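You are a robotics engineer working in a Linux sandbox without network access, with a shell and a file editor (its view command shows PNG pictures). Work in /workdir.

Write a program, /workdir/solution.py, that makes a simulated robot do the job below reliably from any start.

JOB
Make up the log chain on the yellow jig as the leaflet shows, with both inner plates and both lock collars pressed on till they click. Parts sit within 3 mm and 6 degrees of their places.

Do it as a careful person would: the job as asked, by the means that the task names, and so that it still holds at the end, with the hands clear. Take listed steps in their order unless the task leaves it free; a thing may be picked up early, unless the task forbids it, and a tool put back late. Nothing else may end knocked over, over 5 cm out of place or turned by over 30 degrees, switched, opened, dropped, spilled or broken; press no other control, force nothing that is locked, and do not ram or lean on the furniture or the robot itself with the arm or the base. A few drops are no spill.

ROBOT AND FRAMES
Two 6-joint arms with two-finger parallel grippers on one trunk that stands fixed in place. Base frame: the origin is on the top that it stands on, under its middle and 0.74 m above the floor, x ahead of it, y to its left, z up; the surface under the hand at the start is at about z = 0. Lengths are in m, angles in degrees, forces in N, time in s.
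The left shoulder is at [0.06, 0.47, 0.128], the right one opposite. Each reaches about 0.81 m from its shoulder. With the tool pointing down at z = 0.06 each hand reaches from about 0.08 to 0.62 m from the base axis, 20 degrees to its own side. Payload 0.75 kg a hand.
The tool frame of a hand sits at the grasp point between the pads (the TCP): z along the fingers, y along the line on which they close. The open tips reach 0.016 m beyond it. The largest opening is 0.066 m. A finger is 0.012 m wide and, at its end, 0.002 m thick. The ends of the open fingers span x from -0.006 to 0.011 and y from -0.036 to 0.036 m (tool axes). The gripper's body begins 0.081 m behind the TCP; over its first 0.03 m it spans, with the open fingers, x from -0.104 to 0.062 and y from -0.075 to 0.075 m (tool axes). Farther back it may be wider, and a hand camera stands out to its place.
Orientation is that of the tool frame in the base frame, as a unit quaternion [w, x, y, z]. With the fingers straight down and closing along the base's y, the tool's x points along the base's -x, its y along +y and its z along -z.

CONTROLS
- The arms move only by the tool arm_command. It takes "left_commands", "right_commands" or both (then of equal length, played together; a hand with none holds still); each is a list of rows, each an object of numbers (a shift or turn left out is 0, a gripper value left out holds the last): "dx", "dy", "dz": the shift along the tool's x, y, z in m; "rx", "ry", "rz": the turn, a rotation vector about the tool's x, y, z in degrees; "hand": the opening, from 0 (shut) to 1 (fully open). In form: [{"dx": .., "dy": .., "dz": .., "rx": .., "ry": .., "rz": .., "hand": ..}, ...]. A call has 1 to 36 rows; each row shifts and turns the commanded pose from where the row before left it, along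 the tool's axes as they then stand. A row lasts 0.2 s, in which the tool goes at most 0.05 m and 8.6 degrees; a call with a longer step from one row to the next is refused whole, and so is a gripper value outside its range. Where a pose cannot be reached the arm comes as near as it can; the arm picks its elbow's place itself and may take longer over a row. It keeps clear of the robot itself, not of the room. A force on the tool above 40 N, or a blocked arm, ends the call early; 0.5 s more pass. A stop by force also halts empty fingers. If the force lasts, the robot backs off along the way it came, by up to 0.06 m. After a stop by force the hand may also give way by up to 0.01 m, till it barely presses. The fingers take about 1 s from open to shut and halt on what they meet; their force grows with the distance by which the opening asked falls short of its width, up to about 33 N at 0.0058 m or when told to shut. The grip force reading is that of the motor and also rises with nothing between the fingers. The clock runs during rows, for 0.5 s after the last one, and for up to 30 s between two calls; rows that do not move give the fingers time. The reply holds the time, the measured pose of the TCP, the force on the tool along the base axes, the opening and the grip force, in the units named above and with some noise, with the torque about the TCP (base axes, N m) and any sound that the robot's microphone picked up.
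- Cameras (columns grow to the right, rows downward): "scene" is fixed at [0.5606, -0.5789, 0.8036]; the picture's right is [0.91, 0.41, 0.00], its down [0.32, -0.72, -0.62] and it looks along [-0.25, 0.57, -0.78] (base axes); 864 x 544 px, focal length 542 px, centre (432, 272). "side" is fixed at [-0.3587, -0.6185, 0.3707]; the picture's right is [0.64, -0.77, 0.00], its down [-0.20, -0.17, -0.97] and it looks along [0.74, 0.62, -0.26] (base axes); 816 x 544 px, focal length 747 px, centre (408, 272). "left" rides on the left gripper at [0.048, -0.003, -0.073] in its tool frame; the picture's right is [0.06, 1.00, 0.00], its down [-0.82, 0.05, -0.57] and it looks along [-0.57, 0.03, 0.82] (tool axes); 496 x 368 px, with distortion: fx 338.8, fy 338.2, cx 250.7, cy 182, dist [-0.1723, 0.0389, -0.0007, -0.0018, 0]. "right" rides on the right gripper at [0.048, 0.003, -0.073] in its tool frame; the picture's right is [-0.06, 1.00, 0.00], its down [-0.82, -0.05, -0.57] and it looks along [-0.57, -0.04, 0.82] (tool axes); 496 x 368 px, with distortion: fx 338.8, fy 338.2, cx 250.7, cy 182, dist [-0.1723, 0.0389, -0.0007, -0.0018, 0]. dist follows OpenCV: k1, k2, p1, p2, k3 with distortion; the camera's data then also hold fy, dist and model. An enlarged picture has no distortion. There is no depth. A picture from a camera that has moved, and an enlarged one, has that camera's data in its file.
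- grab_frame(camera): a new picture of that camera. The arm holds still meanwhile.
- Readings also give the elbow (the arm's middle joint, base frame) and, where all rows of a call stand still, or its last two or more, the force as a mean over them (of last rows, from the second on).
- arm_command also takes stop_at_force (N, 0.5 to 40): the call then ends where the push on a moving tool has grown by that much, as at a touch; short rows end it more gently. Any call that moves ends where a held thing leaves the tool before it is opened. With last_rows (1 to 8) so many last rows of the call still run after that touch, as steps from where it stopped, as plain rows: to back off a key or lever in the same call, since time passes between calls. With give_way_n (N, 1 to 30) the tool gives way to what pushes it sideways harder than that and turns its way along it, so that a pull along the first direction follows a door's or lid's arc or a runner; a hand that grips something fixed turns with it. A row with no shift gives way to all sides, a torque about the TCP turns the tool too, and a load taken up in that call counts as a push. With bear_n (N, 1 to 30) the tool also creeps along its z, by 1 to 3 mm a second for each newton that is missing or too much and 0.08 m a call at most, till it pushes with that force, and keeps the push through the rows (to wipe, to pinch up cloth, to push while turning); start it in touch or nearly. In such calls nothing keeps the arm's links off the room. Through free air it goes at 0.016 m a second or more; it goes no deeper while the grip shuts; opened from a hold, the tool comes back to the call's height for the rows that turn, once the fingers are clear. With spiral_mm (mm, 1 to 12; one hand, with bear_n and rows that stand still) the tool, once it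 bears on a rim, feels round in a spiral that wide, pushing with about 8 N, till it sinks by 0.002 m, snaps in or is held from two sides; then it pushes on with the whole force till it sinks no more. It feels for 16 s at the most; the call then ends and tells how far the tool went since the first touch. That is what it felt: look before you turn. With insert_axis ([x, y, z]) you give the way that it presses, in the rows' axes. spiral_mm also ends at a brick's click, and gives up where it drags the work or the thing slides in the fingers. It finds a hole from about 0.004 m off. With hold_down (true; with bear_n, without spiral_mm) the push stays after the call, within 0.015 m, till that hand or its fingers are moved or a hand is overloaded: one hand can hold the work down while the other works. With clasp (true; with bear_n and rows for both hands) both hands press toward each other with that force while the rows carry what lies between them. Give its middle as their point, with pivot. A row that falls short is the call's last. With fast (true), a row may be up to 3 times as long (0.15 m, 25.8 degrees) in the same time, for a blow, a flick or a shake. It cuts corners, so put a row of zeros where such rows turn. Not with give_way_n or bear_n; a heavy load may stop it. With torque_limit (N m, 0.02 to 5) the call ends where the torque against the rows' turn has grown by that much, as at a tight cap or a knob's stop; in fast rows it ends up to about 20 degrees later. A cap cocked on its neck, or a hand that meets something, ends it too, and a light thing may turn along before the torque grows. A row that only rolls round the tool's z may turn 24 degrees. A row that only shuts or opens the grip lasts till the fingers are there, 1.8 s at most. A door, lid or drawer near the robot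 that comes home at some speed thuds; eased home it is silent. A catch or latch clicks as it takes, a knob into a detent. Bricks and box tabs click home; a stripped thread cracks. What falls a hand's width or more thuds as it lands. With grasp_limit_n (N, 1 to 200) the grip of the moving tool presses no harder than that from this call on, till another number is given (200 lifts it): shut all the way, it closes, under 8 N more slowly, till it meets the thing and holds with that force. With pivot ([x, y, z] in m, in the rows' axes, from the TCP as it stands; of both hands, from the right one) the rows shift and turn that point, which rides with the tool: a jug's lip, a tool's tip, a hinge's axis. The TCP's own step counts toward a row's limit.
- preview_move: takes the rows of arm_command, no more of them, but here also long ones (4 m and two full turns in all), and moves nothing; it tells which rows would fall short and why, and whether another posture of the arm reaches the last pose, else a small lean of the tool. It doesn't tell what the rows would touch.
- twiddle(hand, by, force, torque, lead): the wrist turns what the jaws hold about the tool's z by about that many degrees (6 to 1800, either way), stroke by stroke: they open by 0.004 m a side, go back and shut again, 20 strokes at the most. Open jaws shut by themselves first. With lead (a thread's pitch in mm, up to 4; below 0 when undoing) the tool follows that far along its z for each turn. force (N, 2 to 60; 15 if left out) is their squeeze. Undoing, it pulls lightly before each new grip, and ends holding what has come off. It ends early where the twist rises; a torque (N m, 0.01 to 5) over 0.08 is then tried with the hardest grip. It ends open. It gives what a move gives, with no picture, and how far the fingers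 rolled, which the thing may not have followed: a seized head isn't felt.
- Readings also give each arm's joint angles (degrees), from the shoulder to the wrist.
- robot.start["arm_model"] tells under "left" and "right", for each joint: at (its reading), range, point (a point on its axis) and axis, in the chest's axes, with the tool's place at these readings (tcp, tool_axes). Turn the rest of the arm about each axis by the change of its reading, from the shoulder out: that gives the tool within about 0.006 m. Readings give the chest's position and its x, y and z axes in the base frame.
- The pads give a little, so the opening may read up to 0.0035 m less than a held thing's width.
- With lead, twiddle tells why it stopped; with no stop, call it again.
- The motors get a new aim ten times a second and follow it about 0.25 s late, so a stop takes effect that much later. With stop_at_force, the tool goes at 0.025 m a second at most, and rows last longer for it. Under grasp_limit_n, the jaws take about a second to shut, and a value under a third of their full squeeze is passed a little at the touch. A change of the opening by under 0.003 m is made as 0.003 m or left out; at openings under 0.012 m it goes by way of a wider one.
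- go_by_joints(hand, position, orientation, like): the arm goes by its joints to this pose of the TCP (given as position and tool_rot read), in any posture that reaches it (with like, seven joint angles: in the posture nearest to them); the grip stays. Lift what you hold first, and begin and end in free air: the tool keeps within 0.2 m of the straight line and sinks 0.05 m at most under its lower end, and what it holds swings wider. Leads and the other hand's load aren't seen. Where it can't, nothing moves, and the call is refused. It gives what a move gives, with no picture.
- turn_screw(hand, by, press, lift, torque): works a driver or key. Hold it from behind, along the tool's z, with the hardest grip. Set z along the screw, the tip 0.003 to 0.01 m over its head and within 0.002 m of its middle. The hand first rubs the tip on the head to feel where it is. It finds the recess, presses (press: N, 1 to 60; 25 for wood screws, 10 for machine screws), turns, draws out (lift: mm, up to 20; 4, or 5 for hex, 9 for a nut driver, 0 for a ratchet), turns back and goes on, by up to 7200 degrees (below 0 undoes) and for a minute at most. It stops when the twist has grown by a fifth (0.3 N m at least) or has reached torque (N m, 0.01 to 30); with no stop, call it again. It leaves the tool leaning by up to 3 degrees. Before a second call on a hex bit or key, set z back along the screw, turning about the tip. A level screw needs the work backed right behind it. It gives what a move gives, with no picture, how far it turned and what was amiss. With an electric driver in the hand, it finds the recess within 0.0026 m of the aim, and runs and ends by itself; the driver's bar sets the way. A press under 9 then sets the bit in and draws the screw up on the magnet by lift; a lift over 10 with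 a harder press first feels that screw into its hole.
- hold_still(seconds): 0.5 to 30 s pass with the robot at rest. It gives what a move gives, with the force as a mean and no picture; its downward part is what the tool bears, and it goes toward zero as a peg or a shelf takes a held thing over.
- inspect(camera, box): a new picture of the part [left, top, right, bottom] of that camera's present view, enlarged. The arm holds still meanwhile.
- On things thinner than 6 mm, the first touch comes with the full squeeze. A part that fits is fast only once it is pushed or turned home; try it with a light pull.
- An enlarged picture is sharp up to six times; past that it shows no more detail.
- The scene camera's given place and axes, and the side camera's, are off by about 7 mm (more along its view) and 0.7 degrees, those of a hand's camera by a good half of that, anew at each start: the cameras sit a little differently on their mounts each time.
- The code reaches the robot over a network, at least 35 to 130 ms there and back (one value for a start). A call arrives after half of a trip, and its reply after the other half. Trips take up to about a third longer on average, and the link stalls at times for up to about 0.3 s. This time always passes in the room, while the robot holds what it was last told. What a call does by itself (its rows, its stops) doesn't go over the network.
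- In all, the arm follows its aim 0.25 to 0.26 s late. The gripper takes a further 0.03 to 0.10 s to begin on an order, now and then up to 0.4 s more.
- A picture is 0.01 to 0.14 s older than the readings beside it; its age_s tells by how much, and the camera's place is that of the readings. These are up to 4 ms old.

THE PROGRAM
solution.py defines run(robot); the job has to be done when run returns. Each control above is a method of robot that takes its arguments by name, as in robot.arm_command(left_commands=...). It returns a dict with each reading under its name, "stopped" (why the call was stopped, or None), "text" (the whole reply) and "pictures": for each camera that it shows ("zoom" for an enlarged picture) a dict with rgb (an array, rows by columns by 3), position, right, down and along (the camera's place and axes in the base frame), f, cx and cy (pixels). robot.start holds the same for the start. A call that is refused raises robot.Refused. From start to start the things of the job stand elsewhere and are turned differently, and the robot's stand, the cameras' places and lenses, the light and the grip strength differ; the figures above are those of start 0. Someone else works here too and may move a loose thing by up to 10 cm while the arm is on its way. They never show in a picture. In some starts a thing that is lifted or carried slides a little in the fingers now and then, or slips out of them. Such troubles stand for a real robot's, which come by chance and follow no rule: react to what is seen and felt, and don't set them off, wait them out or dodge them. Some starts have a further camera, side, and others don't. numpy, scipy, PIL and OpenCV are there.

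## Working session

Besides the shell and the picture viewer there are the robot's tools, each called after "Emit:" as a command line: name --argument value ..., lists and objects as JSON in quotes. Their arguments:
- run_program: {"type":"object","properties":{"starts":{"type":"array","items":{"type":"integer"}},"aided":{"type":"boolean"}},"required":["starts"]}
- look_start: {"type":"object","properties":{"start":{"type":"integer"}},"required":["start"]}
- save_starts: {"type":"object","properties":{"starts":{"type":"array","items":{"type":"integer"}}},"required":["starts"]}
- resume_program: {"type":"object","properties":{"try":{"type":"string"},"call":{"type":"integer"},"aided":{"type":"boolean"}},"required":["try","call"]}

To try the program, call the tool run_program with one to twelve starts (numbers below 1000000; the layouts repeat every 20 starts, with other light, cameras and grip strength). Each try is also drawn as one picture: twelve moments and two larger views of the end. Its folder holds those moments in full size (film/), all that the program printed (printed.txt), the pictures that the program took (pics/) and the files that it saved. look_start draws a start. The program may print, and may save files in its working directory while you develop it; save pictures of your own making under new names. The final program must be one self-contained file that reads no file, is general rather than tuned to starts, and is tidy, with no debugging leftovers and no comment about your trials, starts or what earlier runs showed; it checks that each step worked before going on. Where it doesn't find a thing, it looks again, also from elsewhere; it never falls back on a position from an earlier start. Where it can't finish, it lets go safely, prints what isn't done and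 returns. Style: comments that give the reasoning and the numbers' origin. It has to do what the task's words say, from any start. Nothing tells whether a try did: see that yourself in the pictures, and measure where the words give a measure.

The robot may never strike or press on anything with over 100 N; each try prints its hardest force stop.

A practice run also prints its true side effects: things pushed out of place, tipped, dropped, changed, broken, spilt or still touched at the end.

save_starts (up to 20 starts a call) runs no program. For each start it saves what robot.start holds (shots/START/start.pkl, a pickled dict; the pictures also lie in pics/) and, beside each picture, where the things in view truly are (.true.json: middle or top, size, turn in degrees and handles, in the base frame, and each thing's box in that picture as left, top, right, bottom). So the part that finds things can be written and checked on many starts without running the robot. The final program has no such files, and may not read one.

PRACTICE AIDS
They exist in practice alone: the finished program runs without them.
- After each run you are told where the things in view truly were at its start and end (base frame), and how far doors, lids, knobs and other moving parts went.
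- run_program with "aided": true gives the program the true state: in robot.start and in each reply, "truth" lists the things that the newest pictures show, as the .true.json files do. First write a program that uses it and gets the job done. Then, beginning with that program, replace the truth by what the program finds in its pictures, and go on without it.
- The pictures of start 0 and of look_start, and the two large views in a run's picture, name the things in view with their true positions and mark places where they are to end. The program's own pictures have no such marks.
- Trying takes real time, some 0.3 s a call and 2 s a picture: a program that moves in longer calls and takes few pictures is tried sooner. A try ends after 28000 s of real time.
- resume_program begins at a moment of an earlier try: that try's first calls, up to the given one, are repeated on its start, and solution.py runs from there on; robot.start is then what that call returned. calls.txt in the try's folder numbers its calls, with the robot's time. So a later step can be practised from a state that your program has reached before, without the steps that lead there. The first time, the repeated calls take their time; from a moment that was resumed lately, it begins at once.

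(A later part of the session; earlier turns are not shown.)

View /workdir/runs/002_start8/pics/004_zoom.png

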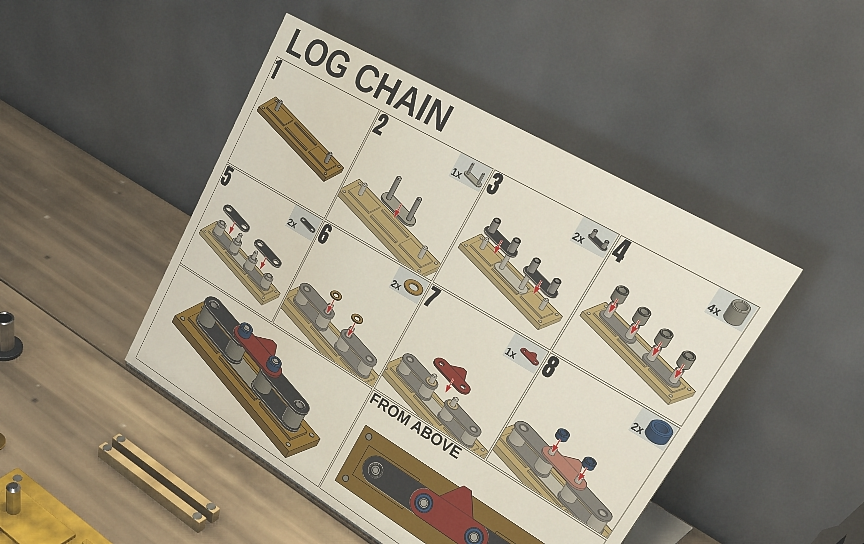

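```bash
cd /workdir; cat > tmp/mont.py <<'E'
import sys,numpy as np
from PIL import Image, ImageDraw
def mont(files,out,cols=3,scale=1.0,label=True):
    ims=[Image.open(f).convert('RGB') if isinstance(f,str) else Image.fromarray(f) for f in files]
    ims=[i.resize((int(i.width*scale),int(i.height*scale)),Image.LANCZOS) if scale!=1 else i for i in ims]
    w=max(i.width for i in ims);h=max(i.height for i in ims)
    rows=(len(ims)+cols-1)//cols
    M=Image.new('RGB',(w*cols,h*rows))
    for k,i in enumerate(ims):
        M.paste(i,(w*(k%cols),h*(k//cols)))
        if label and isinstance(files[k],str): ImageDraw.Draw(M).text((w*(k%cols)+3,h*(k//cols)+3),files[k].split('/')[-1],fill=(255,255,0))
    M.save(out)
if __name__=='__main__':
    mont(sys.argv[4:],sys.argv[1],int(sys.argv[2]),float(sys.argv[3]))
E
P=runs/002_start8/pics; python3 tmp/mont.py tmp/a.png 2 1 $P/005_zoom.png $P/006_zoom.png $P/007_zoom.png $P/008_zoom.png;  python3 tmp/mont.py tmp/b.png 3 1 $P/010_left.png $P/011_zoom.png $P/013_zoom.png $P/014_zoom.png $P/017_zoom.png $P/019_zoom.png $P/020_zoom.png
```

```text
(no output)
```

View /workdir/tmp/a.png

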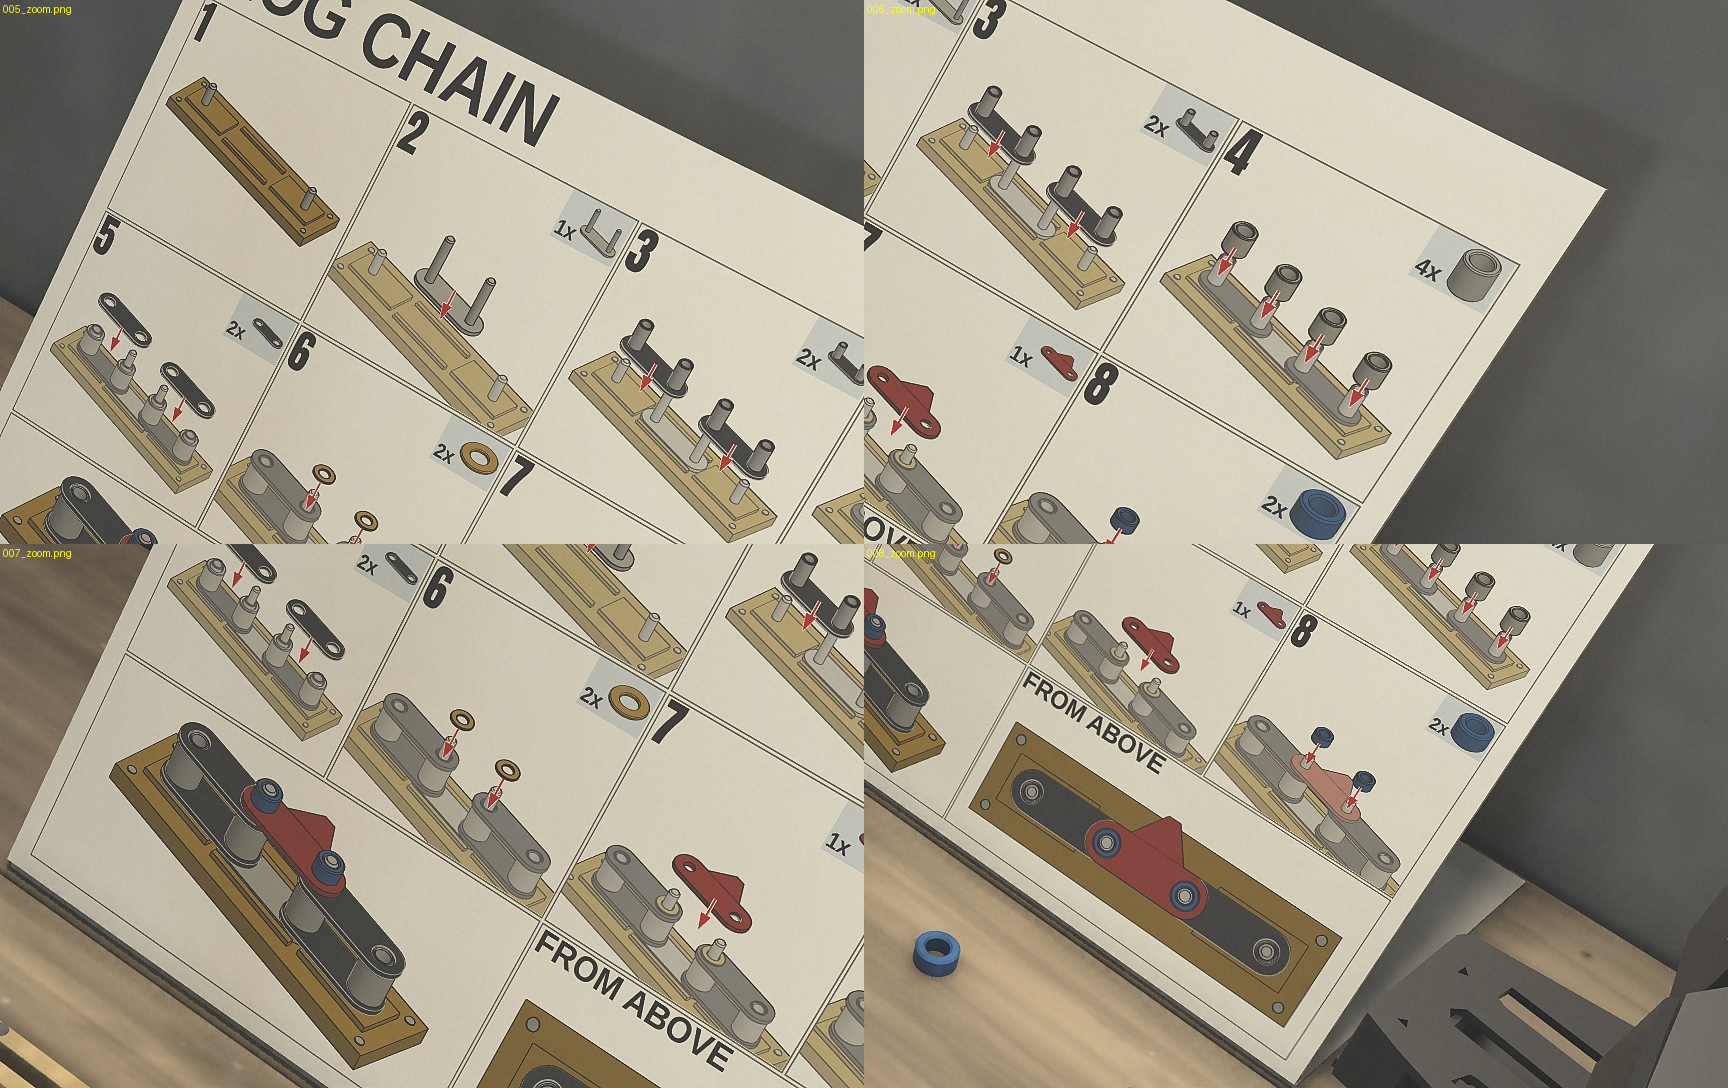

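View /workdir/tmp/b.png

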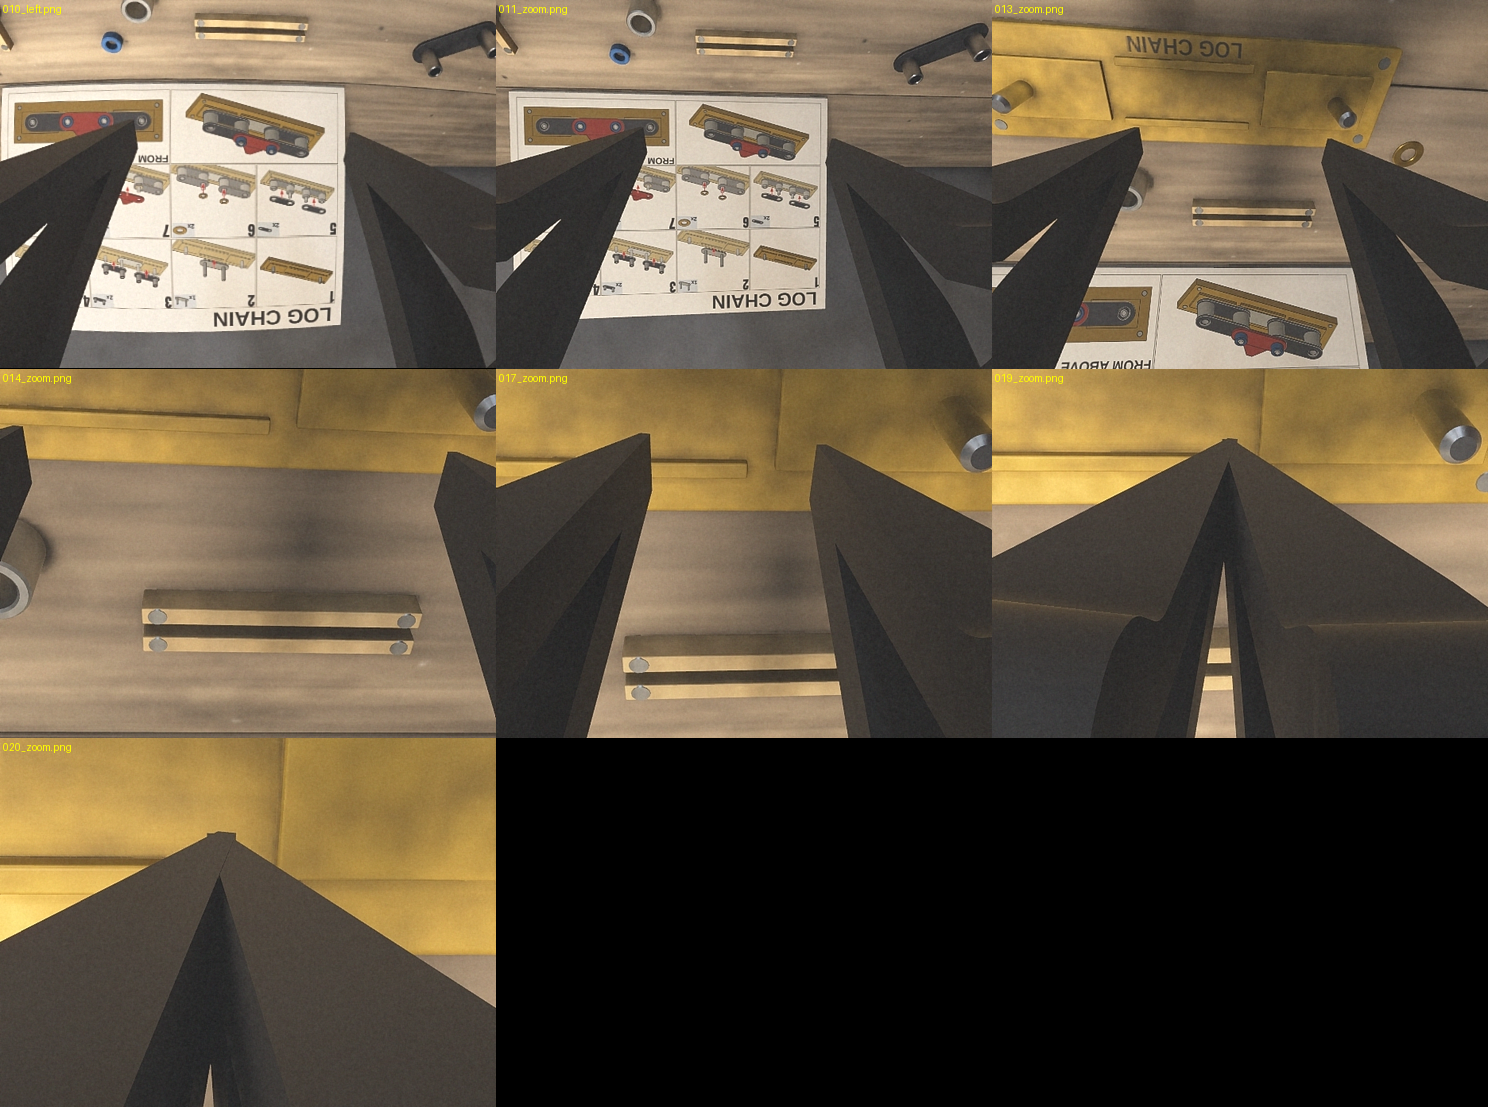

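```bash
cd /workdir; mkdir -p dev; cat > dev/exp_head.py <<'E'
import numpy as np, time, os, pickle
from scipy.spatial.transform import Rotation as Rot
np.set_printoptions(precision=4,suppress=True,linewidth=200)
def R_of(q): return Rot.from_quat([q[1],q[2],q[3],q[0]]).as_matrix()
DOWN=np.array([[-1,0,0],[0,1,0],[0,0,-1.]])
def RZ(a): return Rot.from_euler('z',a,degrees=True).as_matrix()
def RY(a): return Rot.from_euler('y',a,degrees=True).as_matrix()
def RX(a): return Rot.from_euler('x',a,degrees=True).as_matrix()
def rows_to(p,R,p1,R1,hand=None,step=0.045,n=None):
    rv=Rot.from_matrix(R.T@R1).as_rotvec()
    if n is None: n=max(1,int(np.ceil(max(np.linalg.norm(p1-p)/step,np.degrees(np.linalg.norm(rv))/8))))
    rows=[]
    for i in range(n):
        Ri=R@Rot.from_rotvec(rv*i/n).as_matrix()
        d=Ri.T@(p1-p)/n
        r=dict(dx=d[0],dy=d[1],dz=d[2],rx=np.degrees(rv[0])/n,ry=np.degrees(rv[1])/n,rz=np.degrees(rv[2])/n)
        if hand is not None: r['hand']=hand
        rows.append({k:float(v) for k,v in r.items()})
    return rows
class Log:
    def __init__(s,robot):
        s.r=robot; s.log=[]; s.s=robot.start; s.add('start',{},robot.start); s.Refused=robot.Refused
    def add(s,name,k,r):
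        q=dict(r); q['pictures']={c:{a:b for a,b in p.items() if a!='rgb'} for c,p in r.get('pictures',{}).items()}
        s.log.append((name,k,q))
    def __getattr__(s,name):
        def f(**k):
            r=getattr(s.r,name)(**k)
            s.add(name,k,r)
            if 'left_position' in r: s.s=r
            return r
        return f
    def save(s): pickle.dump(s.log,open('log.pkl','wb'))
    def pose(s,h): return np.array(s.s[h+'_position']),R_of(s.s[h+'_tool_rot'])
    def show(s,h,tag=''):
        p,R=s.pose(h)
        print(tag,h,'t',s.s['clock'],'p',p*1000,'q',s.s[h+'_joint angles'],'F',s.s[h+'_force'],'w',s.s[h+'_gripper_width'],s.s[h+'_grasp_force'],s.s['stopped'])
def run(robot):
    L=Log(robot)
    try: main(L)
    finally: L.save()
E
cat dev/exp_head.py > solution.py; cat >> solution.py <<'E'
def main(L):
    h='left'
    p,R=L.pose('right'); L.arm_command(right_commands=rows_to(p,R,np.array([.25,-.4,.3]),DOWN))
    p,R=L.pose(h)
    L.arm_command(left_commands=rows_to(p,R,np.array([.33,.08,.13]),DOWN)); L.show(h,'arrive')
    for i in range(3): L.hold_still(seconds=1); L.show(h,'hold')
    for i in range(3): L.arm_command(left_commands=[{}]); L.show(h,'zero')
    L.arm_command(left_commands=[{}]*10); L.show(h,'zero10')
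    for ax in ('dy','dx','dz'):
        for sg,n in ((1,8),(-1,14),(1,6)):
            for i in range(n):
                L.arm_command(left_commands=[{ax:sg*0.001}]); L.show(h,f'{ax}{sg:+d}')
    for sg in (1,-1,1,-1):
        L.arm_command(left_commands=[{'dz':sg*0.02}]); L.show(h,f'dz20 {sg}')
        L.hold_still(seconds=1); L.show(h,'hold')
    for sg in (1,-1,1,-1):
        L.arm_command(left_commands=[{'dz':sg*0.002}]*10); L.show(h,f'dz2x10 {sg}')
        L.hold_still(seconds=1); L.show(h,'hold')
E
```

```text
(no output)
```

Emit:
run_program --starts '[8]'

```text
start 8: the program ran to its end; ended at 107 s after 109 calls; force stops 0; side effects: none; picture: runs/003_start8/film.png
truly, at the start (base frame, m): pin link middle [0.24, 0.134, 0.029], turned -87.0 degrees; bush link middle [0.18, 0.239, 0.017], turned -1.0 degrees; chain roller middle [0.174, 0.314, 0.013], turned 74.0 degrees; chain roller middle [0.178, 0.011, 0.013], turned -85.0 degrees; brass shim middle [0.4, 0.204, 0.001], turned -30.0 degrees; bush link middle [0.466, 0.311, 0.017], turned 122.0 degrees; chain roller middle [0.434, -0.024, 0.013], turned -76.0 degrees; chain roller middle [0.286, 0.002, 0.013], turned -91.0 degrees; brass shim middle [0.372, 0.279, 0.001], turned 115.0 degrees; spur plate middle [0.447, -0.215, 0.014], turned -93.0 degrees; inner plate middle [0.232, -0.134, 0.002], turned -114.0 degrees; lock collar middle [0.485, -0.062, 0.006], turned -10.0 degrees; inner plate middle [0.355, -0.21, 0.014], turned -90.0 degrees; lock collar middle [0.373, -0.124, 0.006], turned 175.0 degrees; sanding arbor middle [0.305, -0.38, 0.061], turned -90.0 degrees; leaflet middle [0.643, -0.009, 0.133], turned -90.0 degrees
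truly, at the end (base frame, m): pin link middle [0.24, 0.134, 0.029], turned -87.0 degrees; bush link middle [0.18, 0.239, 0.017], turned -1.0 degrees; chain roller middle [0.174, 0.314, 0.013], turned 74.0 degrees; chain roller middle [0.178, 0.011, 0.013], turned -85.0 degrees; brass shim middle [0.4, 0.204, 0.001], turned -30.0 degrees; bush link middle [0.466, 0.311, 0.017], turned 122.0 degrees; chain roller middle [0.434, -0.024, 0.013], turned -76.0 degrees; chain roller middle [0.286, 0.002, 0.013], turned -91.0 degrees; brass shim middle [0.372, 0.279, 0.001], turned 115.0 degrees; spur plate middle [0.447, -0.215, 0.014], turned -93.0 degrees; inner plate middle [0.232, -0.134, 0.002], turned -114.0 degrees; lock collar middle [0.485, -0.062, 0.006], turned -10.0 degrees; inner plate middle [0.355, -0.21, 0.014], turned -90.0 degrees; lock collar middle [0.373, -0.124, 0.006], turned 175.0 degrees; sanding arbor middle [0.305, -0.38, 0.061], turned -90.0 degrees; pilot drill middle [0.305, -0.44, 0.059], turned 90.0 degrees
p [331.1  81.7 132.1] q [55.0, 24.4, 0.0, 74.3, 0.1, 81.7, 54.9] F [0.0, -0.1, -0.4] w 0.066 0.0 None
dz+1 left t 78.2 p [331.3  81.3 132.2] q [55.0, 24.4, 0.0, 74.3, 0.1, 81.6, 54.9] F [-0.3, 0.0, 0.2] w 0.066 0.1 None
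dz+1 left t 79.0 p [331.8  80.9 132.1] q [55.0, 24.4, 0.0, 74.2, 0.1, 81.4, 54.9] F [2.9, -3.0, 1.3] w 0.066 0.1 None
dz+1 left t 79.8 p [331.9  80.7 132. ] q [55.0, 24.4, 0.0, 74.3, 0.1, 81.3, 54.9] F [0.6, -1.2, 0.6] w 0.066 0.1 None
dz+1 left t 80.6 p [332.1  80.4 131.2] q [55.1, 24.4, 0.0, 74.4, 0.1, 81.0, 54.9] F [1.0, -2.2, 0.8] w 0.066 0.2 None
dz20 1 left t 81.4 p [332.8  79.1 117. ] q [55.1, 24.7, 0.0, 76.7, 0.1, 77.8, 54.9] F [0.4, 0.5, 2.3] w 0.066 0.0 None
hold left t 83.0 p [332.4  79.3 116.1] q [55.1, 24.7, 0.0, 76.8, 0.1, 77.7, 54.9] F [1.3, -0.8, 2.8] w 0.066 0.0 None
dz20 -1 left t 83.8 p [330.6  82.3 124.9] q [55.1, 24.6, 0.0, 75.2, 0.1, 80.8, 54.9] F [-0.1, 1.4, -1.2] w 0.066 0.2 None
hold left t 85.4 p [330.8  81.9 125.6] q [55.1, 24.6, 0.0, 75.0, 0.1, 80.9, 54.9] F [-1.1, 0.4, -1.4] w 0.066 0.1 None
dz20 1 left t 86.2 p [332.4  79.2 116.8] q [55.1, 24.7, 0.0, 76.7, 0.1, 77.8, 54.9] F [0.1, -0.2, 1.7] w 0.066 0.1 None
hold left t 87.8 p [332.3  79.1 116. ] q [55.1, 24.7, 0.0, 76.8, 0.1, 77.7, 54.9] F [0.0, -0.5, 1.3] w 0.066 0.1 None
dz20 -1 left t 88.6 p [330.7  82.  125. ] q [55.1, 24.7, 0.0, 75.1, 0.1, 80.8, 54.9] F [-2.3, 1.9, -1.3] w 0.066 0.1 None
hold left t 90.2 p [330.7  81.5 125.9] q [55.1, 24.6, 0.0, 75.0, 0.1, 80.9, 54.9] F [-1.3, 1.9, -1.6] w 0.066 0.1 None
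dz2x10 1 left t 92.8 p [332.1  79.3 115.9] q [55.1, 24.7, 0.0, 76.9, 0.1, 77.7, 54.9] F [0.2, -1.8, 1.8] w 0.066 0.0 None
hold left t 94.4 p [332.   79.4 115.6] q [55.1, 24.7, 0.0, 76.9, 0.1, 77.7, 54.9] F [0.1, -1.6, 2.0] w 0.066 0.0 None
dz2x10 -1 left t 97.0 p [329.7  83.  123.5] q [55.1, 24.7, 0.0, 75.4, 0.1, 80.7, 55.0] F [-0.9, 1.7, -1.5] w 0.066 0.1 None
hold left t 98.6 p [329.7  82.8 123.9] q [55.1, 24.6, 0.0, 75.4, 0.1, 80.8, 55.0] F [0.1, 1.2, -3.1] w 0.066 0.1 None
dz2x10 1 left t 101.2 p [331.7  79.4 115.1] q [55.1, 24.7, 0.0, 77.0, 0.1, 77.6, 55.0] F [1.3, -1.1, 2.0] w 0.066 0.1 None
hold left t 102.8 p [331.6  79.6 114.7] q [55.1, 24.7, 0.0, 77.1, 0.1, 77.5, 55.0] F [0.7, -0.5, 1.4] w 0.066 0.1 None
dz2x10 -1 left t 105.4 p [330.   81.9 125.5] q [55.1, 24.7, 0.0, 75.1, 0.1, 80.9, 55.0] F [-1.1, 2.7, -2.3] w 0.066 0.0 None
hold left t 107.0 p [330.1  81.7 126. ] q [55.1, 24.6, 0.0, 75.0, 0.1, 80.9, 55.0] F [-1.6, 1.6, -1.1] w 0.066 0.2 None
```

```bash
cd /workdir; cat runs/003*/printed.txt | sed 's/ left//; s/ w 0.066.*//'
```

```text
arrive t 3.0 p [333.6  80.5 124.7] q [54.9, 25.5, 0.0, 73.9, 0.1, 81.4, 54.8] F [5.4, -5.5, 0.6]
hold t 4.6 p [332.9  81.  124.4] q [54.9, 25.2, 0.0, 74.4, 0.1, 81.0, 54.8] F [4.6, -5.0, 0.3]
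hold t 6.2 p [332.7  81.  124.6] q [54.9, 25.1, 0.0, 74.4, 0.1, 81.0, 54.8] F [4.5, -5.1, 0.6]
hold t 7.8 p [332.6  81.1 124.7] q [54.9, 25.1, 0.0, 74.5, 0.1, 81.0, 54.8] F [3.6, -4.7, -0.5]
zero t 8.6 p [332.5  81.1 124.8] q [54.9, 25.1, 0.0, 74.5, 0.1, 81.0, 54.8] F [3.8, -4.7, -0.5]
zero t 9.4 p [332.4  81.1 124.9] q [54.9, 25.1, 0.0, 74.5, 0.1, 81.0, 54.8] F [3.0, -4.7, 0.0]
zero t 10.2 p [332.4  81.2 124.9] q [54.9, 25.0, 0.0, 74.5, 0.1, 81.0, 54.8] F [3.5, -4.8, -0.6]
zero10 t 12.8 p [332.4  81.2 125.3] q [55.0, 25.0, 0.0, 74.6, 0.1, 81.0, 54.8] F [3.6, -5.2, -0.7]
dy+1 t 13.6 p [332.3  81.2 125.4] q [55.0, 25.0, 0.0, 74.6, 0.1, 81.0, 54.8] F [4.0, -3.4, 0.0]
dy+1 t 14.4 p [332.1  81.5 124.8] q [55.0, 24.9, 0.0, 74.8, 0.1, 80.9, 54.8] F [4.7, -5.0, 0.5]
dy+1 t 15.2 p [331.1  82.4 125.1] q [55.0, 24.7, 0.0, 75.1, 0.1, 80.8, 54.8] F [5.0, -6.3, 0.6]
dy+1 t 16.0 p [331.   82.6 125. ] q [55.0, 24.6, 0.0, 75.2, 0.1, 80.7, 54.8] F [3.6, -5.7, -0.7]
dy+1 t 16.8 p [330.8  83.1 124.7] q [55.0, 24.5, 0.0, 75.4, 0.1, 80.7, 54.8] F [4.1, -5.7, 0.8]
dy+1 t 17.6 p [330.1  84.  124.7] q [55.0, 24.3, 0.0, 75.8, 0.1, 80.5, 54.8] F [3.9, -6.1, 0.6]
dy+1 t 18.4 p [329.5  85.  124.8] q [55.0, 24.1, 0.0, 76.1, 0.1, 80.4, 54.8] F [3.5, -6.1, -0.1]
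dy+1 t 19.2 p [329.8  86.1 124.7] q [54.9, 23.9, 0.0, 76.4, 0.1, 80.3, 54.8] F [4.6, -6.2, 0.2]
dy-1 t 20.0 p [329.8  86.2 124.8] q [54.8, 23.9, 0.0, 76.4, 0.1, 80.3, 54.8] F [3.7, -5.4, -0.5]
dy-1 t 20.8 p [329.7  86.4 124.9] q [54.8, 23.9, 0.0, 76.4, 0.1, 80.3, 54.8] F [0.6, -1.5, -1.6]
dy-1 t 21.6 p [329.8  86.3 125. ] q [54.8, 23.9, 0.0, 76.4, 0.1, 80.3, 54.8] F [-0.3, -0.2, -1.5]
dy-1 t 22.4 p [329.6  86.7 125.6] q [54.8, 23.8, 0.0, 76.4, 0.1, 80.5, 54.8] F [-1.1, 1.1, -1.7]
dy-1 t 23.2 p [330.3  86.1 126.6] q [54.8, 23.8, 0.0, 76.1, 0.1, 80.5, 54.8] F [-2.0, 3.1, -1.6]
dy-1 t 24.0 p [330.6  85.3 128.1] q [54.8, 23.8, 0.0, 75.8, 0.1, 80.6, 54.8] F [-2.2, 3.5, -1.7]
dy-1 t 24.8 p [331.3  84.  130.6] q [54.9, 23.8, 0.0, 75.4, 0.1, 80.9, 54.8] F [-2.3, 4.8, -2.3]
dy-1 t 25.6 p [331.3  83.8 130.8] q [54.9, 23.8, 0.0, 75.3, 0.1, 80.9, 54.8] F [-3.2, 5.2, -0.6]
dy-1 t 26.5 p [331.1  82.9 131.9] q [55.0, 23.8, 0.0, 75.2, 0.1, 80.9, 54.8] F [-3.8, 5.9, -0.4]
dy-1 t 27.3 p [330.9  81.4 132. ] q [55.1, 24.0, 0.0, 74.8, 0.1, 81.0, 54.9] F [-1.9, 5.1, -1.5]
dy-1 t 28.1 p [331.1  80.3 132.3] q [55.2, 24.2, 0.0, 74.4, 0.1, 81.2, 55.0] F [-3.7, 4.9, -1.7]
dy-1 t 28.9 p [331.4  79.8 132.5] q [55.2, 24.3, 0.0, 74.2, 0.1, 81.3, 55.0] F [-3.6, 4.8, -1.2]
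dy-1 t 29.7 p [330.9  78.7 132.2] q [55.3, 24.5, 0.0, 74.0, 0.1, 81.3, 55.1] F [-3.6, 5.7, -1.8]
dy-1 t 30.5 p [330.9  77.4 132.5] q [55.4, 24.7, 0.0, 73.7, 0.1, 81.5, 55.2] F [-2.0, 5.6, -1.6]
dy+1 t 31.3 p [331.1  77.2 132.5] q [55.4, 24.7, 0.0, 73.6, 0.1, 81.4, 55.2] F [-0.5, 3.6, -0.2]
dy+1 t 32.1 p [331.2  76.8 132.5] q [55.4, 24.7, 0.0, 73.6, 0.1, 81.3, 55.2] F [0.4, -1.7, 1.5]
dy+1 t 32.9 p [331.2  76.7 132.1] q [55.4, 24.7, 0.0, 73.7, 0.1, 81.2, 55.2] F [2.2, -1.7, 1.4]
dy+1 t 33.7 p [331.2  76.8 132. ] q [55.4, 24.7, 0.0, 73.7, 0.1, 81.2, 55.2] F [0.8, -2.0, 1.1]
dy+1 t 34.5 p [330.4  77.7 130.2] q [55.4, 24.7, 0.0, 74.1, 0.1, 81.1, 55.2] F [2.3, -3.2, 2.3]
dy+1 t 35.3 p [330.2  78.5 129. ] q [55.4, 24.7, 0.0, 74.3, 0.1, 81.1, 55.2] F [3.1, -2.7, 1.1]
dx+1 t 36.1 p [330.1  78.7 128.2] q [55.4, 24.7, 0.0, 74.5, 0.1, 80.9, 55.2] F [2.8, -4.6, 0.5]
dx+1 t 36.9 p [329.3  79.6 126.8] q [55.4, 24.7, 0.0, 74.7, 0.1, 80.9, 55.2] F [4.2, -5.4, 0.1]
dx+1 t 37.7 p [329.3  79.6 126.8] q [55.4, 24.7, 0.0, 74.7, 0.1, 80.9, 55.2] F [3.2, -4.8, -0.1]
dx+1 t 38.5 p [328.9  80.3 125.6] q [55.4, 24.7, 0.0, 75.0, 0.1, 80.8, 55.2] F [4.7, -5.1, 0.2]
dx+1 t 39.4 p [328.4  80.9 124.4] q [55.4, 24.6, 0.0, 75.3, 0.1, 80.6, 55.2] F [3.8, -5.9, 0.7]
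dx+1 t 40.2 p [327.2  81.  124.4] q [55.5, 24.5, 0.0, 75.5, 0.1, 80.6, 55.3] F [4.7, -6.7, 0.2]
dx+1 t 41.0 p [326.2  80.7 125.3] q [55.6, 24.3, 0.0, 75.6, 0.1, 80.6, 55.4] F [4.3, -5.3, -0.8]
dx+1 t 41.8 p [325.2  80.6 125. ] q [55.7, 24.3, 0.0, 75.7, 0.1, 80.6, 55.5] F [4.6, -6.6, 0.8]
dx-1 t 42.7 p [325.1  80.6 125.1] q [55.7, 24.3, 0.0, 75.8, 0.1, 80.6, 55.5] F [3.2, -4.5, 0.7]
dx-1 t 43.5 p [325.   80.7 125.2] q [55.8, 24.2, 0.0, 75.8, 0.1, 80.6, 55.5] F [2.6, -3.1, -1.1]
dx-1 t 44.3 p [325.   80.7 125.3] q [55.7, 24.2, 0.0, 75.8, 0.1, 80.6, 55.5] F [1.2, -1.9, -0.3]
dx-1 t 45.1 p [325.   80.8 125.4] q [55.7, 24.2, 0.0, 75.8, 0.1, 80.6, 55.5] F [0.1, 1.1, -1.9]
dx-1 t 45.9 p [325.   80.6 126.1] q [55.7, 24.2, 0.0, 75.7, 0.1, 80.7, 55.5] F [-2.1, 2.3, -1.4]
dx-1 t 46.8 p [325.5  80.9 126.6] q [55.7, 24.2, 0.0, 75.6, 0.1, 80.8, 55.5] F [-1.7, 1.9, -2.4]
dx-1 t 47.5 p [326.6  80.6 127.8] q [55.6, 24.2, 0.0, 75.4, 0.1, 80.8, 55.4] F [-1.8, 3.0, -1.8]
dx-1 t 48.4 p [327.3  80.9 128.2] q [55.5, 24.2, 0.0, 75.3, 0.1, 80.8, 55.4] F [-2.5, 2.9, -1.8]
dx-1 t 49.2 p [329.   80.7 130.5] q [55.3, 24.2, 0.0, 74.9, 0.1, 81.0, 55.2] F [-3.7, 4.2, -1.7]
dx-1 t 50.0 p [329.3  80.7 130.7] q [55.3, 24.2, 0.0, 74.8, 0.1, 81.0, 55.2] F [-2.8, 3.5, -1.1]
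dx-1 t 50.8 p [330.3  80.9 131.2] q [55.2, 24.2, 0.0, 74.8, 0.1, 81.0, 55.1] F [-3.8, 3.8, -1.9]
dx-1 t 51.6 p [331.3  81.5 131.6] q [55.0, 24.2, 0.0, 74.6, 0.1, 81.1, 55.0] F [-3.0, 4.7, -1.3]
dx-1 t 52.4 p [332.2  81.  132.2] q [55.0, 24.3, 0.0, 74.4, 0.1, 81.2, 54.9] F [-3.9, 5.0, -1.8]
dx-1 t 53.2 p [332.9  80.7 132.4] q [54.9, 24.4, 0.0, 74.2, 0.1, 81.3, 54.9] F [-4.7, 4.5, -2.0]
dx+1 t 54.0 p [333.   80.6 132.4] q [54.9, 24.4, 0.0, 74.1, 0.1, 81.3, 54.9] F [-3.5, 5.0, -2.2]
dx+1 t 54.9 p [333.1  80.5 132.5] q [54.9, 24.4, 0.0, 74.1, 0.1, 81.3, 54.9] F [-3.3, 3.2, -0.7]
dx+1 t 55.6 p [333.3  80.2 132.5] q [54.9, 24.4, 0.0, 74.1, 0.1, 81.2, 54.9] F [0.2, 1.0, -0.2]
dx+1 t 56.5 p [333.5  80.2 132.5] q [54.9, 24.4, 0.0, 74.1, 0.1, 81.2, 54.9] F [-0.2, -0.3, 0.9]
dx+1 t 57.2 p [333.6  80.  132.3] q [54.9, 24.4, 0.0, 74.1, 0.1, 81.1, 54.9] F [1.3, -1.9, 0.3]
dx+1 t 58.1 p [333.3  80.3 131.7] q [54.9, 24.4, 0.0, 74.2, 0.1, 81.1, 54.9] F [1.7, -2.5, 1.5]
dz+1 t 58.9 p [333.   80.8 129.8] q [54.9, 24.4, 0.0, 74.6, 0.1, 80.8, 54.9] F [2.0, -3.3, 1.3]
dz+1 t 59.7 p [333.   80.6 129.7] q [54.9, 24.4, 0.0, 74.6, 0.1, 80.7, 54.9] F [1.7, -2.5, 1.8]
dz+1 t 60.5 p [333.2  80.3 129.5] q [54.9, 24.4, 0.0, 74.6, 0.1, 80.6, 54.9] F [1.5, -1.5, 1.6]
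dz+1 t 61.3 p [332.6  80.7 127.5] q [55.0, 24.4, 0.0, 75.0, 0.1, 80.3, 54.9] F [2.3, -3.2, 0.5]
dz+1 t 62.1 p [332.5  80.8 127.4] q [55.0, 24.4, 0.0, 75.0, 0.1, 80.3, 54.9] F [1.7, -3.4, 0.8]
dz+1 t 62.9 p [332.6  80.5 127.1] q [55.0, 24.4, 0.0, 75.1, 0.1, 80.1, 54.9] F [2.2, -2.3, 1.4]
dz+1 t 63.7 p [332.9  80.2 126.6] q [55.0, 24.4, 0.0, 75.2, 0.1, 79.9, 54.9] F [1.1, -2.4, 0.3]
dz+1 t 64.5 p [332.9  80.1 126.5] q [55.0, 24.4, 0.0, 75.2, 0.1, 79.9, 54.9] F [0.6, -0.6, 0.8]
dz-1 t 65.3 p [332.7  80.3 126. ] q [55.0, 24.5, 0.0, 75.3, 0.1, 79.9, 54.9] F [2.1, -2.5, 1.3]
dz-1 t 66.1 p [332.5  80.5 125.8] q [55.0, 24.5, 0.0, 75.3, 0.1, 79.9, 54.9] F [1.1, -0.2, 0.7]
dz-1 t 66.9 p [332.1  81.  125.7] q [55.0, 24.4, 0.0, 75.3, 0.1, 80.0, 54.9] F [0.7, 0.9, 0.2]
dz-1 t 67.7 p [331.9  81.4 125.7] q [55.0, 24.4, 0.0, 75.3, 0.1, 80.1, 54.9] F [0.5, 0.7, -0.4]
dz-1 t 68.5 p [331.5  82.  125.6] q [55.0, 24.4, 0.0, 75.3, 0.1, 80.3, 54.9] F [0.2, 0.0, 0.0]
dz-1 t 69.3 p [331.2  82.3 125.7] q [55.0, 24.4, 0.0, 75.3, 0.1, 80.5, 54.9] F [0.6, -0.6, -1.2]
dz-1 t 70.1 p [330.6  82.7 126. ] q [55.0, 24.4, 0.0, 75.3, 0.1, 80.7, 54.9] F [-0.9, 2.1, -1.7]
dz-1 t 70.9 p [330.5  82.9 126.2] q [55.0, 24.4, 0.0, 75.3, 0.1, 80.8, 54.9] F [-0.3, 1.3, -1.5]
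dz-1 t 71.7 p [330.9  82.9 127.7] q [55.0, 24.4, 0.0, 75.0, 0.1, 81.1, 54.9] F [-2.1, 1.8, -1.9]
dz-1 t 72.5 p [331.   82.7 128.3] q [55.0, 24.4, 0.0, 74.9, 0.1, 81.2, 54.9] F [-1.9, 2.7, -1.4]
dz-1 t 73.3 p [330.9  82.7 128.5] q [55.0, 24.4, 0.0, 74.8, 0.1, 81.3, 54.9] F [0.4, 1.0, -1.8]
dz-1 t 74.1 p [330.5  82.7 129.6] q [55.0, 24.4, 0.0, 74.7, 0.1, 81.5, 54.9] F [-0.9, 2.3, -2.1]
dz-1 t 75.0 p [330.8  82.7 131.5] q [55.0, 24.4, 0.0, 74.3, 0.1, 81.8, 54.9] F [-1.7, 2.0, -2.0]
dz-1 t 75.7 p [330.8  82.6 131.7] q [55.0, 24.4, 0.0, 74.3, 0.1, 81.9, 54.9] F [0.9, 1.1, -1.3]
dz+1 t 76.5 p [330.8  82.5 131.8] q [55.0, 24.4, 0.0, 74.3, 0.1, 81.9, 54.9] F [0.1, -0.4, -0.1]
dz+1 t 77.3 p [331.1  81.7 132.1] q [55.0, 24.4, 0.0, 74.3, 0.1, 81.7, 54.9] F [0.0, -0.1, -0.4]
dz+1 t 78.2 p [331.3  81.3 132.2] q [55.0, 24.4, 0.0, 74.3, 0.1, 81.6, 54.9] F [-0.3, 0.0, 0.2]
dz+1 t 79.0 p [331.8  80.9 132.1] q [55.0, 24.4, 0.0, 74.2, 0.1, 81.4, 54.9] F [2.9, -3.0, 1.3]
dz+1 t 79.8 p [331.9  80.7 132. ] q [55.0, 24.4, 0.0, 74.3, 0.1, 81.3, 54.9] F [0.6, -1.2, 0.6]
dz+1 t 80.6 p [332.1  80.4 131.2] q [55.1, 24.4, 0.0, 74.4, 0.1, 81.0, 54.9] F [1.0, -2.2, 0.8]
dz20 1 t 81.4 p [332.8  79.1 117. ] q [55.1, 24.7, 0.0, 76.7, 0.1, 77.8, 54.9] F [0.4, 0.5, 2.3]
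hold t 83.0 p [332.4  79.3 116.1] q [55.1, 24.7, 0.0, 76.8, 0.1, 77.7, 54.9] F [1.3, -0.8, 2.8]
dz20 -1 t 83.8 p [330.6  82.3 124.9] q [55.1, 24.6, 0.0, 75.2, 0.1, 80.8, 54.9] F [-0.1, 1.4, -1.2]
hold t 85.4 p [330.8  81.9 125.6] q [55.1, 24.6, 0.0, 75.0, 0.1, 80.9, 54.9] F [-1.1, 0.4, -1.4]
dz20 1 t 86.2 p [332.4  79.2 116.8] q [55.1, 24.7, 0.0, 76.7, 0.1, 77.8, 54.9] F [0.1, -0.2, 1.7]
hold t 87.8 p [332.3  79.1 116. ] q [55.1, 24.7, 0.0, 76.8, 0.1, 77.7, 54.9] F [0.0, -0.5, 1.3]
dz20 -1 t 88.6 p [330.7  82.  125. ] q [55.1, 24.7, 0.0, 75.1, 0.1, 80.8, 54.9] F [-2.3, 1.9, -1.3]
hold t 90.2 p [330.7  81.5 125.9] q [55.1, 24.6, 0.0, 75.0, 0.1, 80.9, 54.9] F [-1.3, 1.9, -1.6]
dz2x10 1 t 92.8 p [332.1  79.3 115.9] q [55.1, 24.7, 0.0, 76.9, 0.1, 77.7, 54.9] F [0.2, -1.8, 1.8]
hold t 94.4 p [332.   79.4 115.6] q [55.1, 24.7, 0.0, 76.9, 0.1, 77.7, 54.9] F [0.1, -1.6, 2.0]
dz2x10 -1 t 97.0 p [329.7  83.  123.5] q [55.1, 24.7, 0.0, 75.4, 0.1, 80.7, 55.0] F [-0.9, 1.7, -1.5]
hold t 98.6 p [329.7  82.8 123.9] q [55.1, 24.6, 0.0, 75.4, 0.1, 80.8, 55.0] F [0.1, 1.2, -3.1]
dz2x10 1 t 101.2 p [331.7  79.4 115.1] q [55.1, 24.7, 0.0, 77.0, 0.1, 77.6, 55.0] F [1.3, -1.1, 2.0]
hold t 102.8 p [331.6  79.6 114.7] q [55.1, 24.7, 0.0, 77.1, 0.1, 77.5, 55.0] F [0.7, -0.5, 1.4]
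dz2x10 -1 t 105.4 p [330.   81.9 125.5] q [55.1, 24.7, 0.0, 75.1, 0.1, 80.9, 55.0] F [-1.1, 2.7, -2.3]
hold t 107.0 p [330.1  81.7 126. ] q [55.1, 24.6, 0.0, 75.0, 0.1, 80.9, 55.0] F [-1.6, 1.6, -1.1]
```

```bash
cd /workdir; cat > dev/kin0.py <<'E'
import numpy as np,pickle
from scipy.spatial.transform import Rotation as Rot
np.set_printoptions(precision=3,suppress=True,linewidth=200)
def R_of(q): return Rot.from_quat([q[1],q[2],q[3],q[0]]).as_matrix()
J=[0,1,3,4,5,6]
class Kin:
    def __init__(s,start,h):
        m=start['arm_model'][h]; A=np.array(start['chest axes']).T; c=np.array(start['chest position'])
        s.q0=np.radians(np.array(m['at'])[J]); s.pt=np.array(m['point'])[J]@A.T+c
        ax=np.array(m['axis'])[J]@A.T; s.ax=ax/np.linalg.norm(ax,axis=1)[:,None]
        s.p0=A@np.array(m['tcp'])+c
        u,_,v=np.linalg.svd(A@np.array(m['tool_axes']).T); s.R0=u@v
    def fk(s,q,jac=False):
        R=np.eye(3);t=np.zeros(3);ax=[];pt=[]
        for i in range(6):
            ax.append(R@s.ax[i]);pt.append(R@s.pt[i]+t)
            Q=Rot.from_rotvec(s.ax[i]*(q[i]-s.q0[i])).as_matrix()
            t=R@(s.pt[i]-Q@s.pt[i])+t;R=R@Q
        p=R@s.p0+t;R=R@s.R0
        if not jac: return p,R
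        ax=np.array(ax);pt=np.array(pt)
        return p,R,np.vstack([np.cross(ax,p-pt).T,ax.T])
    def ik(s,p1,R1,q):
        q=q.copy()
        for _ in range(30):
            p,R,Jm=s.fk(q,True)
            e=np.r_[p1-p,Rot.from_matrix(R1@R.T).as_rotvec()]
            if np.abs(e).max()<1e-7: break
            d=np.linalg.solve(Jm.T@Jm+1e-6*np.eye(6),Jm.T@e); q+=d*min(1,.3/np.abs(d).max())
        return q
def apply(p,R,rows):
    for r in rows:
        p=p+R@np.array([r.get('dx',0),r.get('dy',0),r.get('dz',0)])
        R=R@Rot.from_rotvec(np.radians([r.get('rx',0),r.get('ry',0),r.get('rz',0)])).as_matrix()
    return p,R
E
cat > tmp/an1.py <<'E'
import sys; sys.path.insert(0,'dev')
from kin0 import *
import matplotlib
E
python3 tmp/an1.py; pip list 2>/dev/null | head -40; which gcc g++ cc clang
```

```text
Traceback (most recent call last):
  File "/workdir/tmp/an1.py", line 3, in <module>
    import matplotlib
ModuleNotFoundError: No module named 'matplotlib'
which: no gcc in (/usr/local/sbin:/usr/local/bin:/usr/sbin:/usr/bin:/sbin:/bin)
which: no g++ in (/usr/local/sbin:/usr/local/bin:/usr/sbin:/usr/bin:/sbin:/bin)
which: no cc in (/usr/local/sbin:/usr/local/bin:/usr/sbin:/usr/bin:/sbin:/bin)
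which: no clang in (/usr/local/sbin:/usr/local/bin:/usr/sbin:/usr/bin:/sbin:/bin)
```

```bash
cd /workdir; cat > dev/plot.py <<'E'
import numpy as np,cv2
COL=[(200,0,0),(0,140,0),(0,0,220),(200,120,0),(150,0,150),(0,150,150),(80,80,80)]
def panel(series,title='',w=560,h=300,lines=True,xl=None,yl=None):
    im=np.full((h,w,3),255,np.uint8)
    X=np.concatenate([np.asarray(s[0],float) for s in series]);Y=np.concatenate([np.asarray(s[1],float) for s in series])
    x0,x1=xl or (np.nanmin(X),np.nanmax(X));y0,y1=yl or (np.nanmin(Y),np.nanmax(Y))
    x1+=1e-9;y1+=1e-9
    f=lambda x,y:(int(55+(x-x0)/(x1-x0)*(w-65)),int(h-22-(y-y0)/(y1-y0)*(h-44)))
    for t in np.linspace(0,1,5):
        y=y0+t*(y1-y0);x=x0+t*(x1-x0)
        cv2.line(im,f(x0,y),f(x1,y),(225,)*3);cv2.line(im,f(x,y0),f(x,y1),(225,)*3)
        cv2.putText(im,f'{y:.4g}',(1,f(x0,y)[1]+4),0,.38,(0,0,0),1,16);cv2.putText(im,f'{x:.4g}',(f(x,y0)[0]-18,h-6),0,.38,(0,0,0),1,16)
    for k,(xs,ys) in enumerate(series):
        P=[f(x,y) for x,y in zip(xs,ys) if np.isfinite(x+y)]
        for p in P: cv2.circle(im,p,2,COL[k%7],-1,16)
        if lines:
            for a,b in zip(P,P[1:]): cv2.line(im,a,b,COL[k%7],1,16)
    cv2.putText(im,title,(60,14),0,.45,(0,0,0),1,16)
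    return im
def save(panels,out,cols=3):
    while len(panels)%cols: panels.append(np.full_like(panels[0],255))
    cv2.imwrite(out,np.vstack([np.hstack(panels[i:i+cols]) for i in range(0,len(panels),cols)])[...,::-1])
E
cat > tmp/an1.py <<'E'
import sys; sys.path.insert(0,'dev')
from kin0 import *
from plot import *
log=pickle.load(open(sys.argv[1]+'/log.pkl','rb'))
h=sys.argv[2]
st=log[0][2];K=Kin(st,h)
p,R=np.array(st[h+'_position']),R_of(st[h+'_tool_rot'])
q=K.q0.copy();C=[];M=[];E=[];Q2=[]
for n,k,r in log[1:]:
    if h+'_position' not in r: continue
    p,R=apply(p,R,k.get(h+'_commands',[]))
    qm=np.radians(np.array(r[h+'_joint angles'])[J])
    q=K.ik(p,R,qm); C.append(np.degrees(q));M.append(np.degrees(qm))
    pf,Rf=K.fk(qm);E.append(np.r_[(pf-r[h+'_position'])*1000,np.degrees(Rot.from_matrix(Rf@R_of(r[h+'_tool_rot']).T).as_rotvec())])
C=np.array(C)[1:];M=np.array(M)[1:];E=np.array(E);print(E.mean(0),E.std(0))
t=np.arange(len(C))
save([panel([(t,C[:,j]),(t,M[:,j])],f'joint {j} cmd(red) meas',w=850) for j in range(6)],'tmp/a.png',2)
E
python3 tmp/an1.py runs/003_start8 left
```

```text
[ 0.119 -0.016  0.04   0.015 -0.     0.015] [0.259 0.2   0.314 0.06  0.046 0.051]
```

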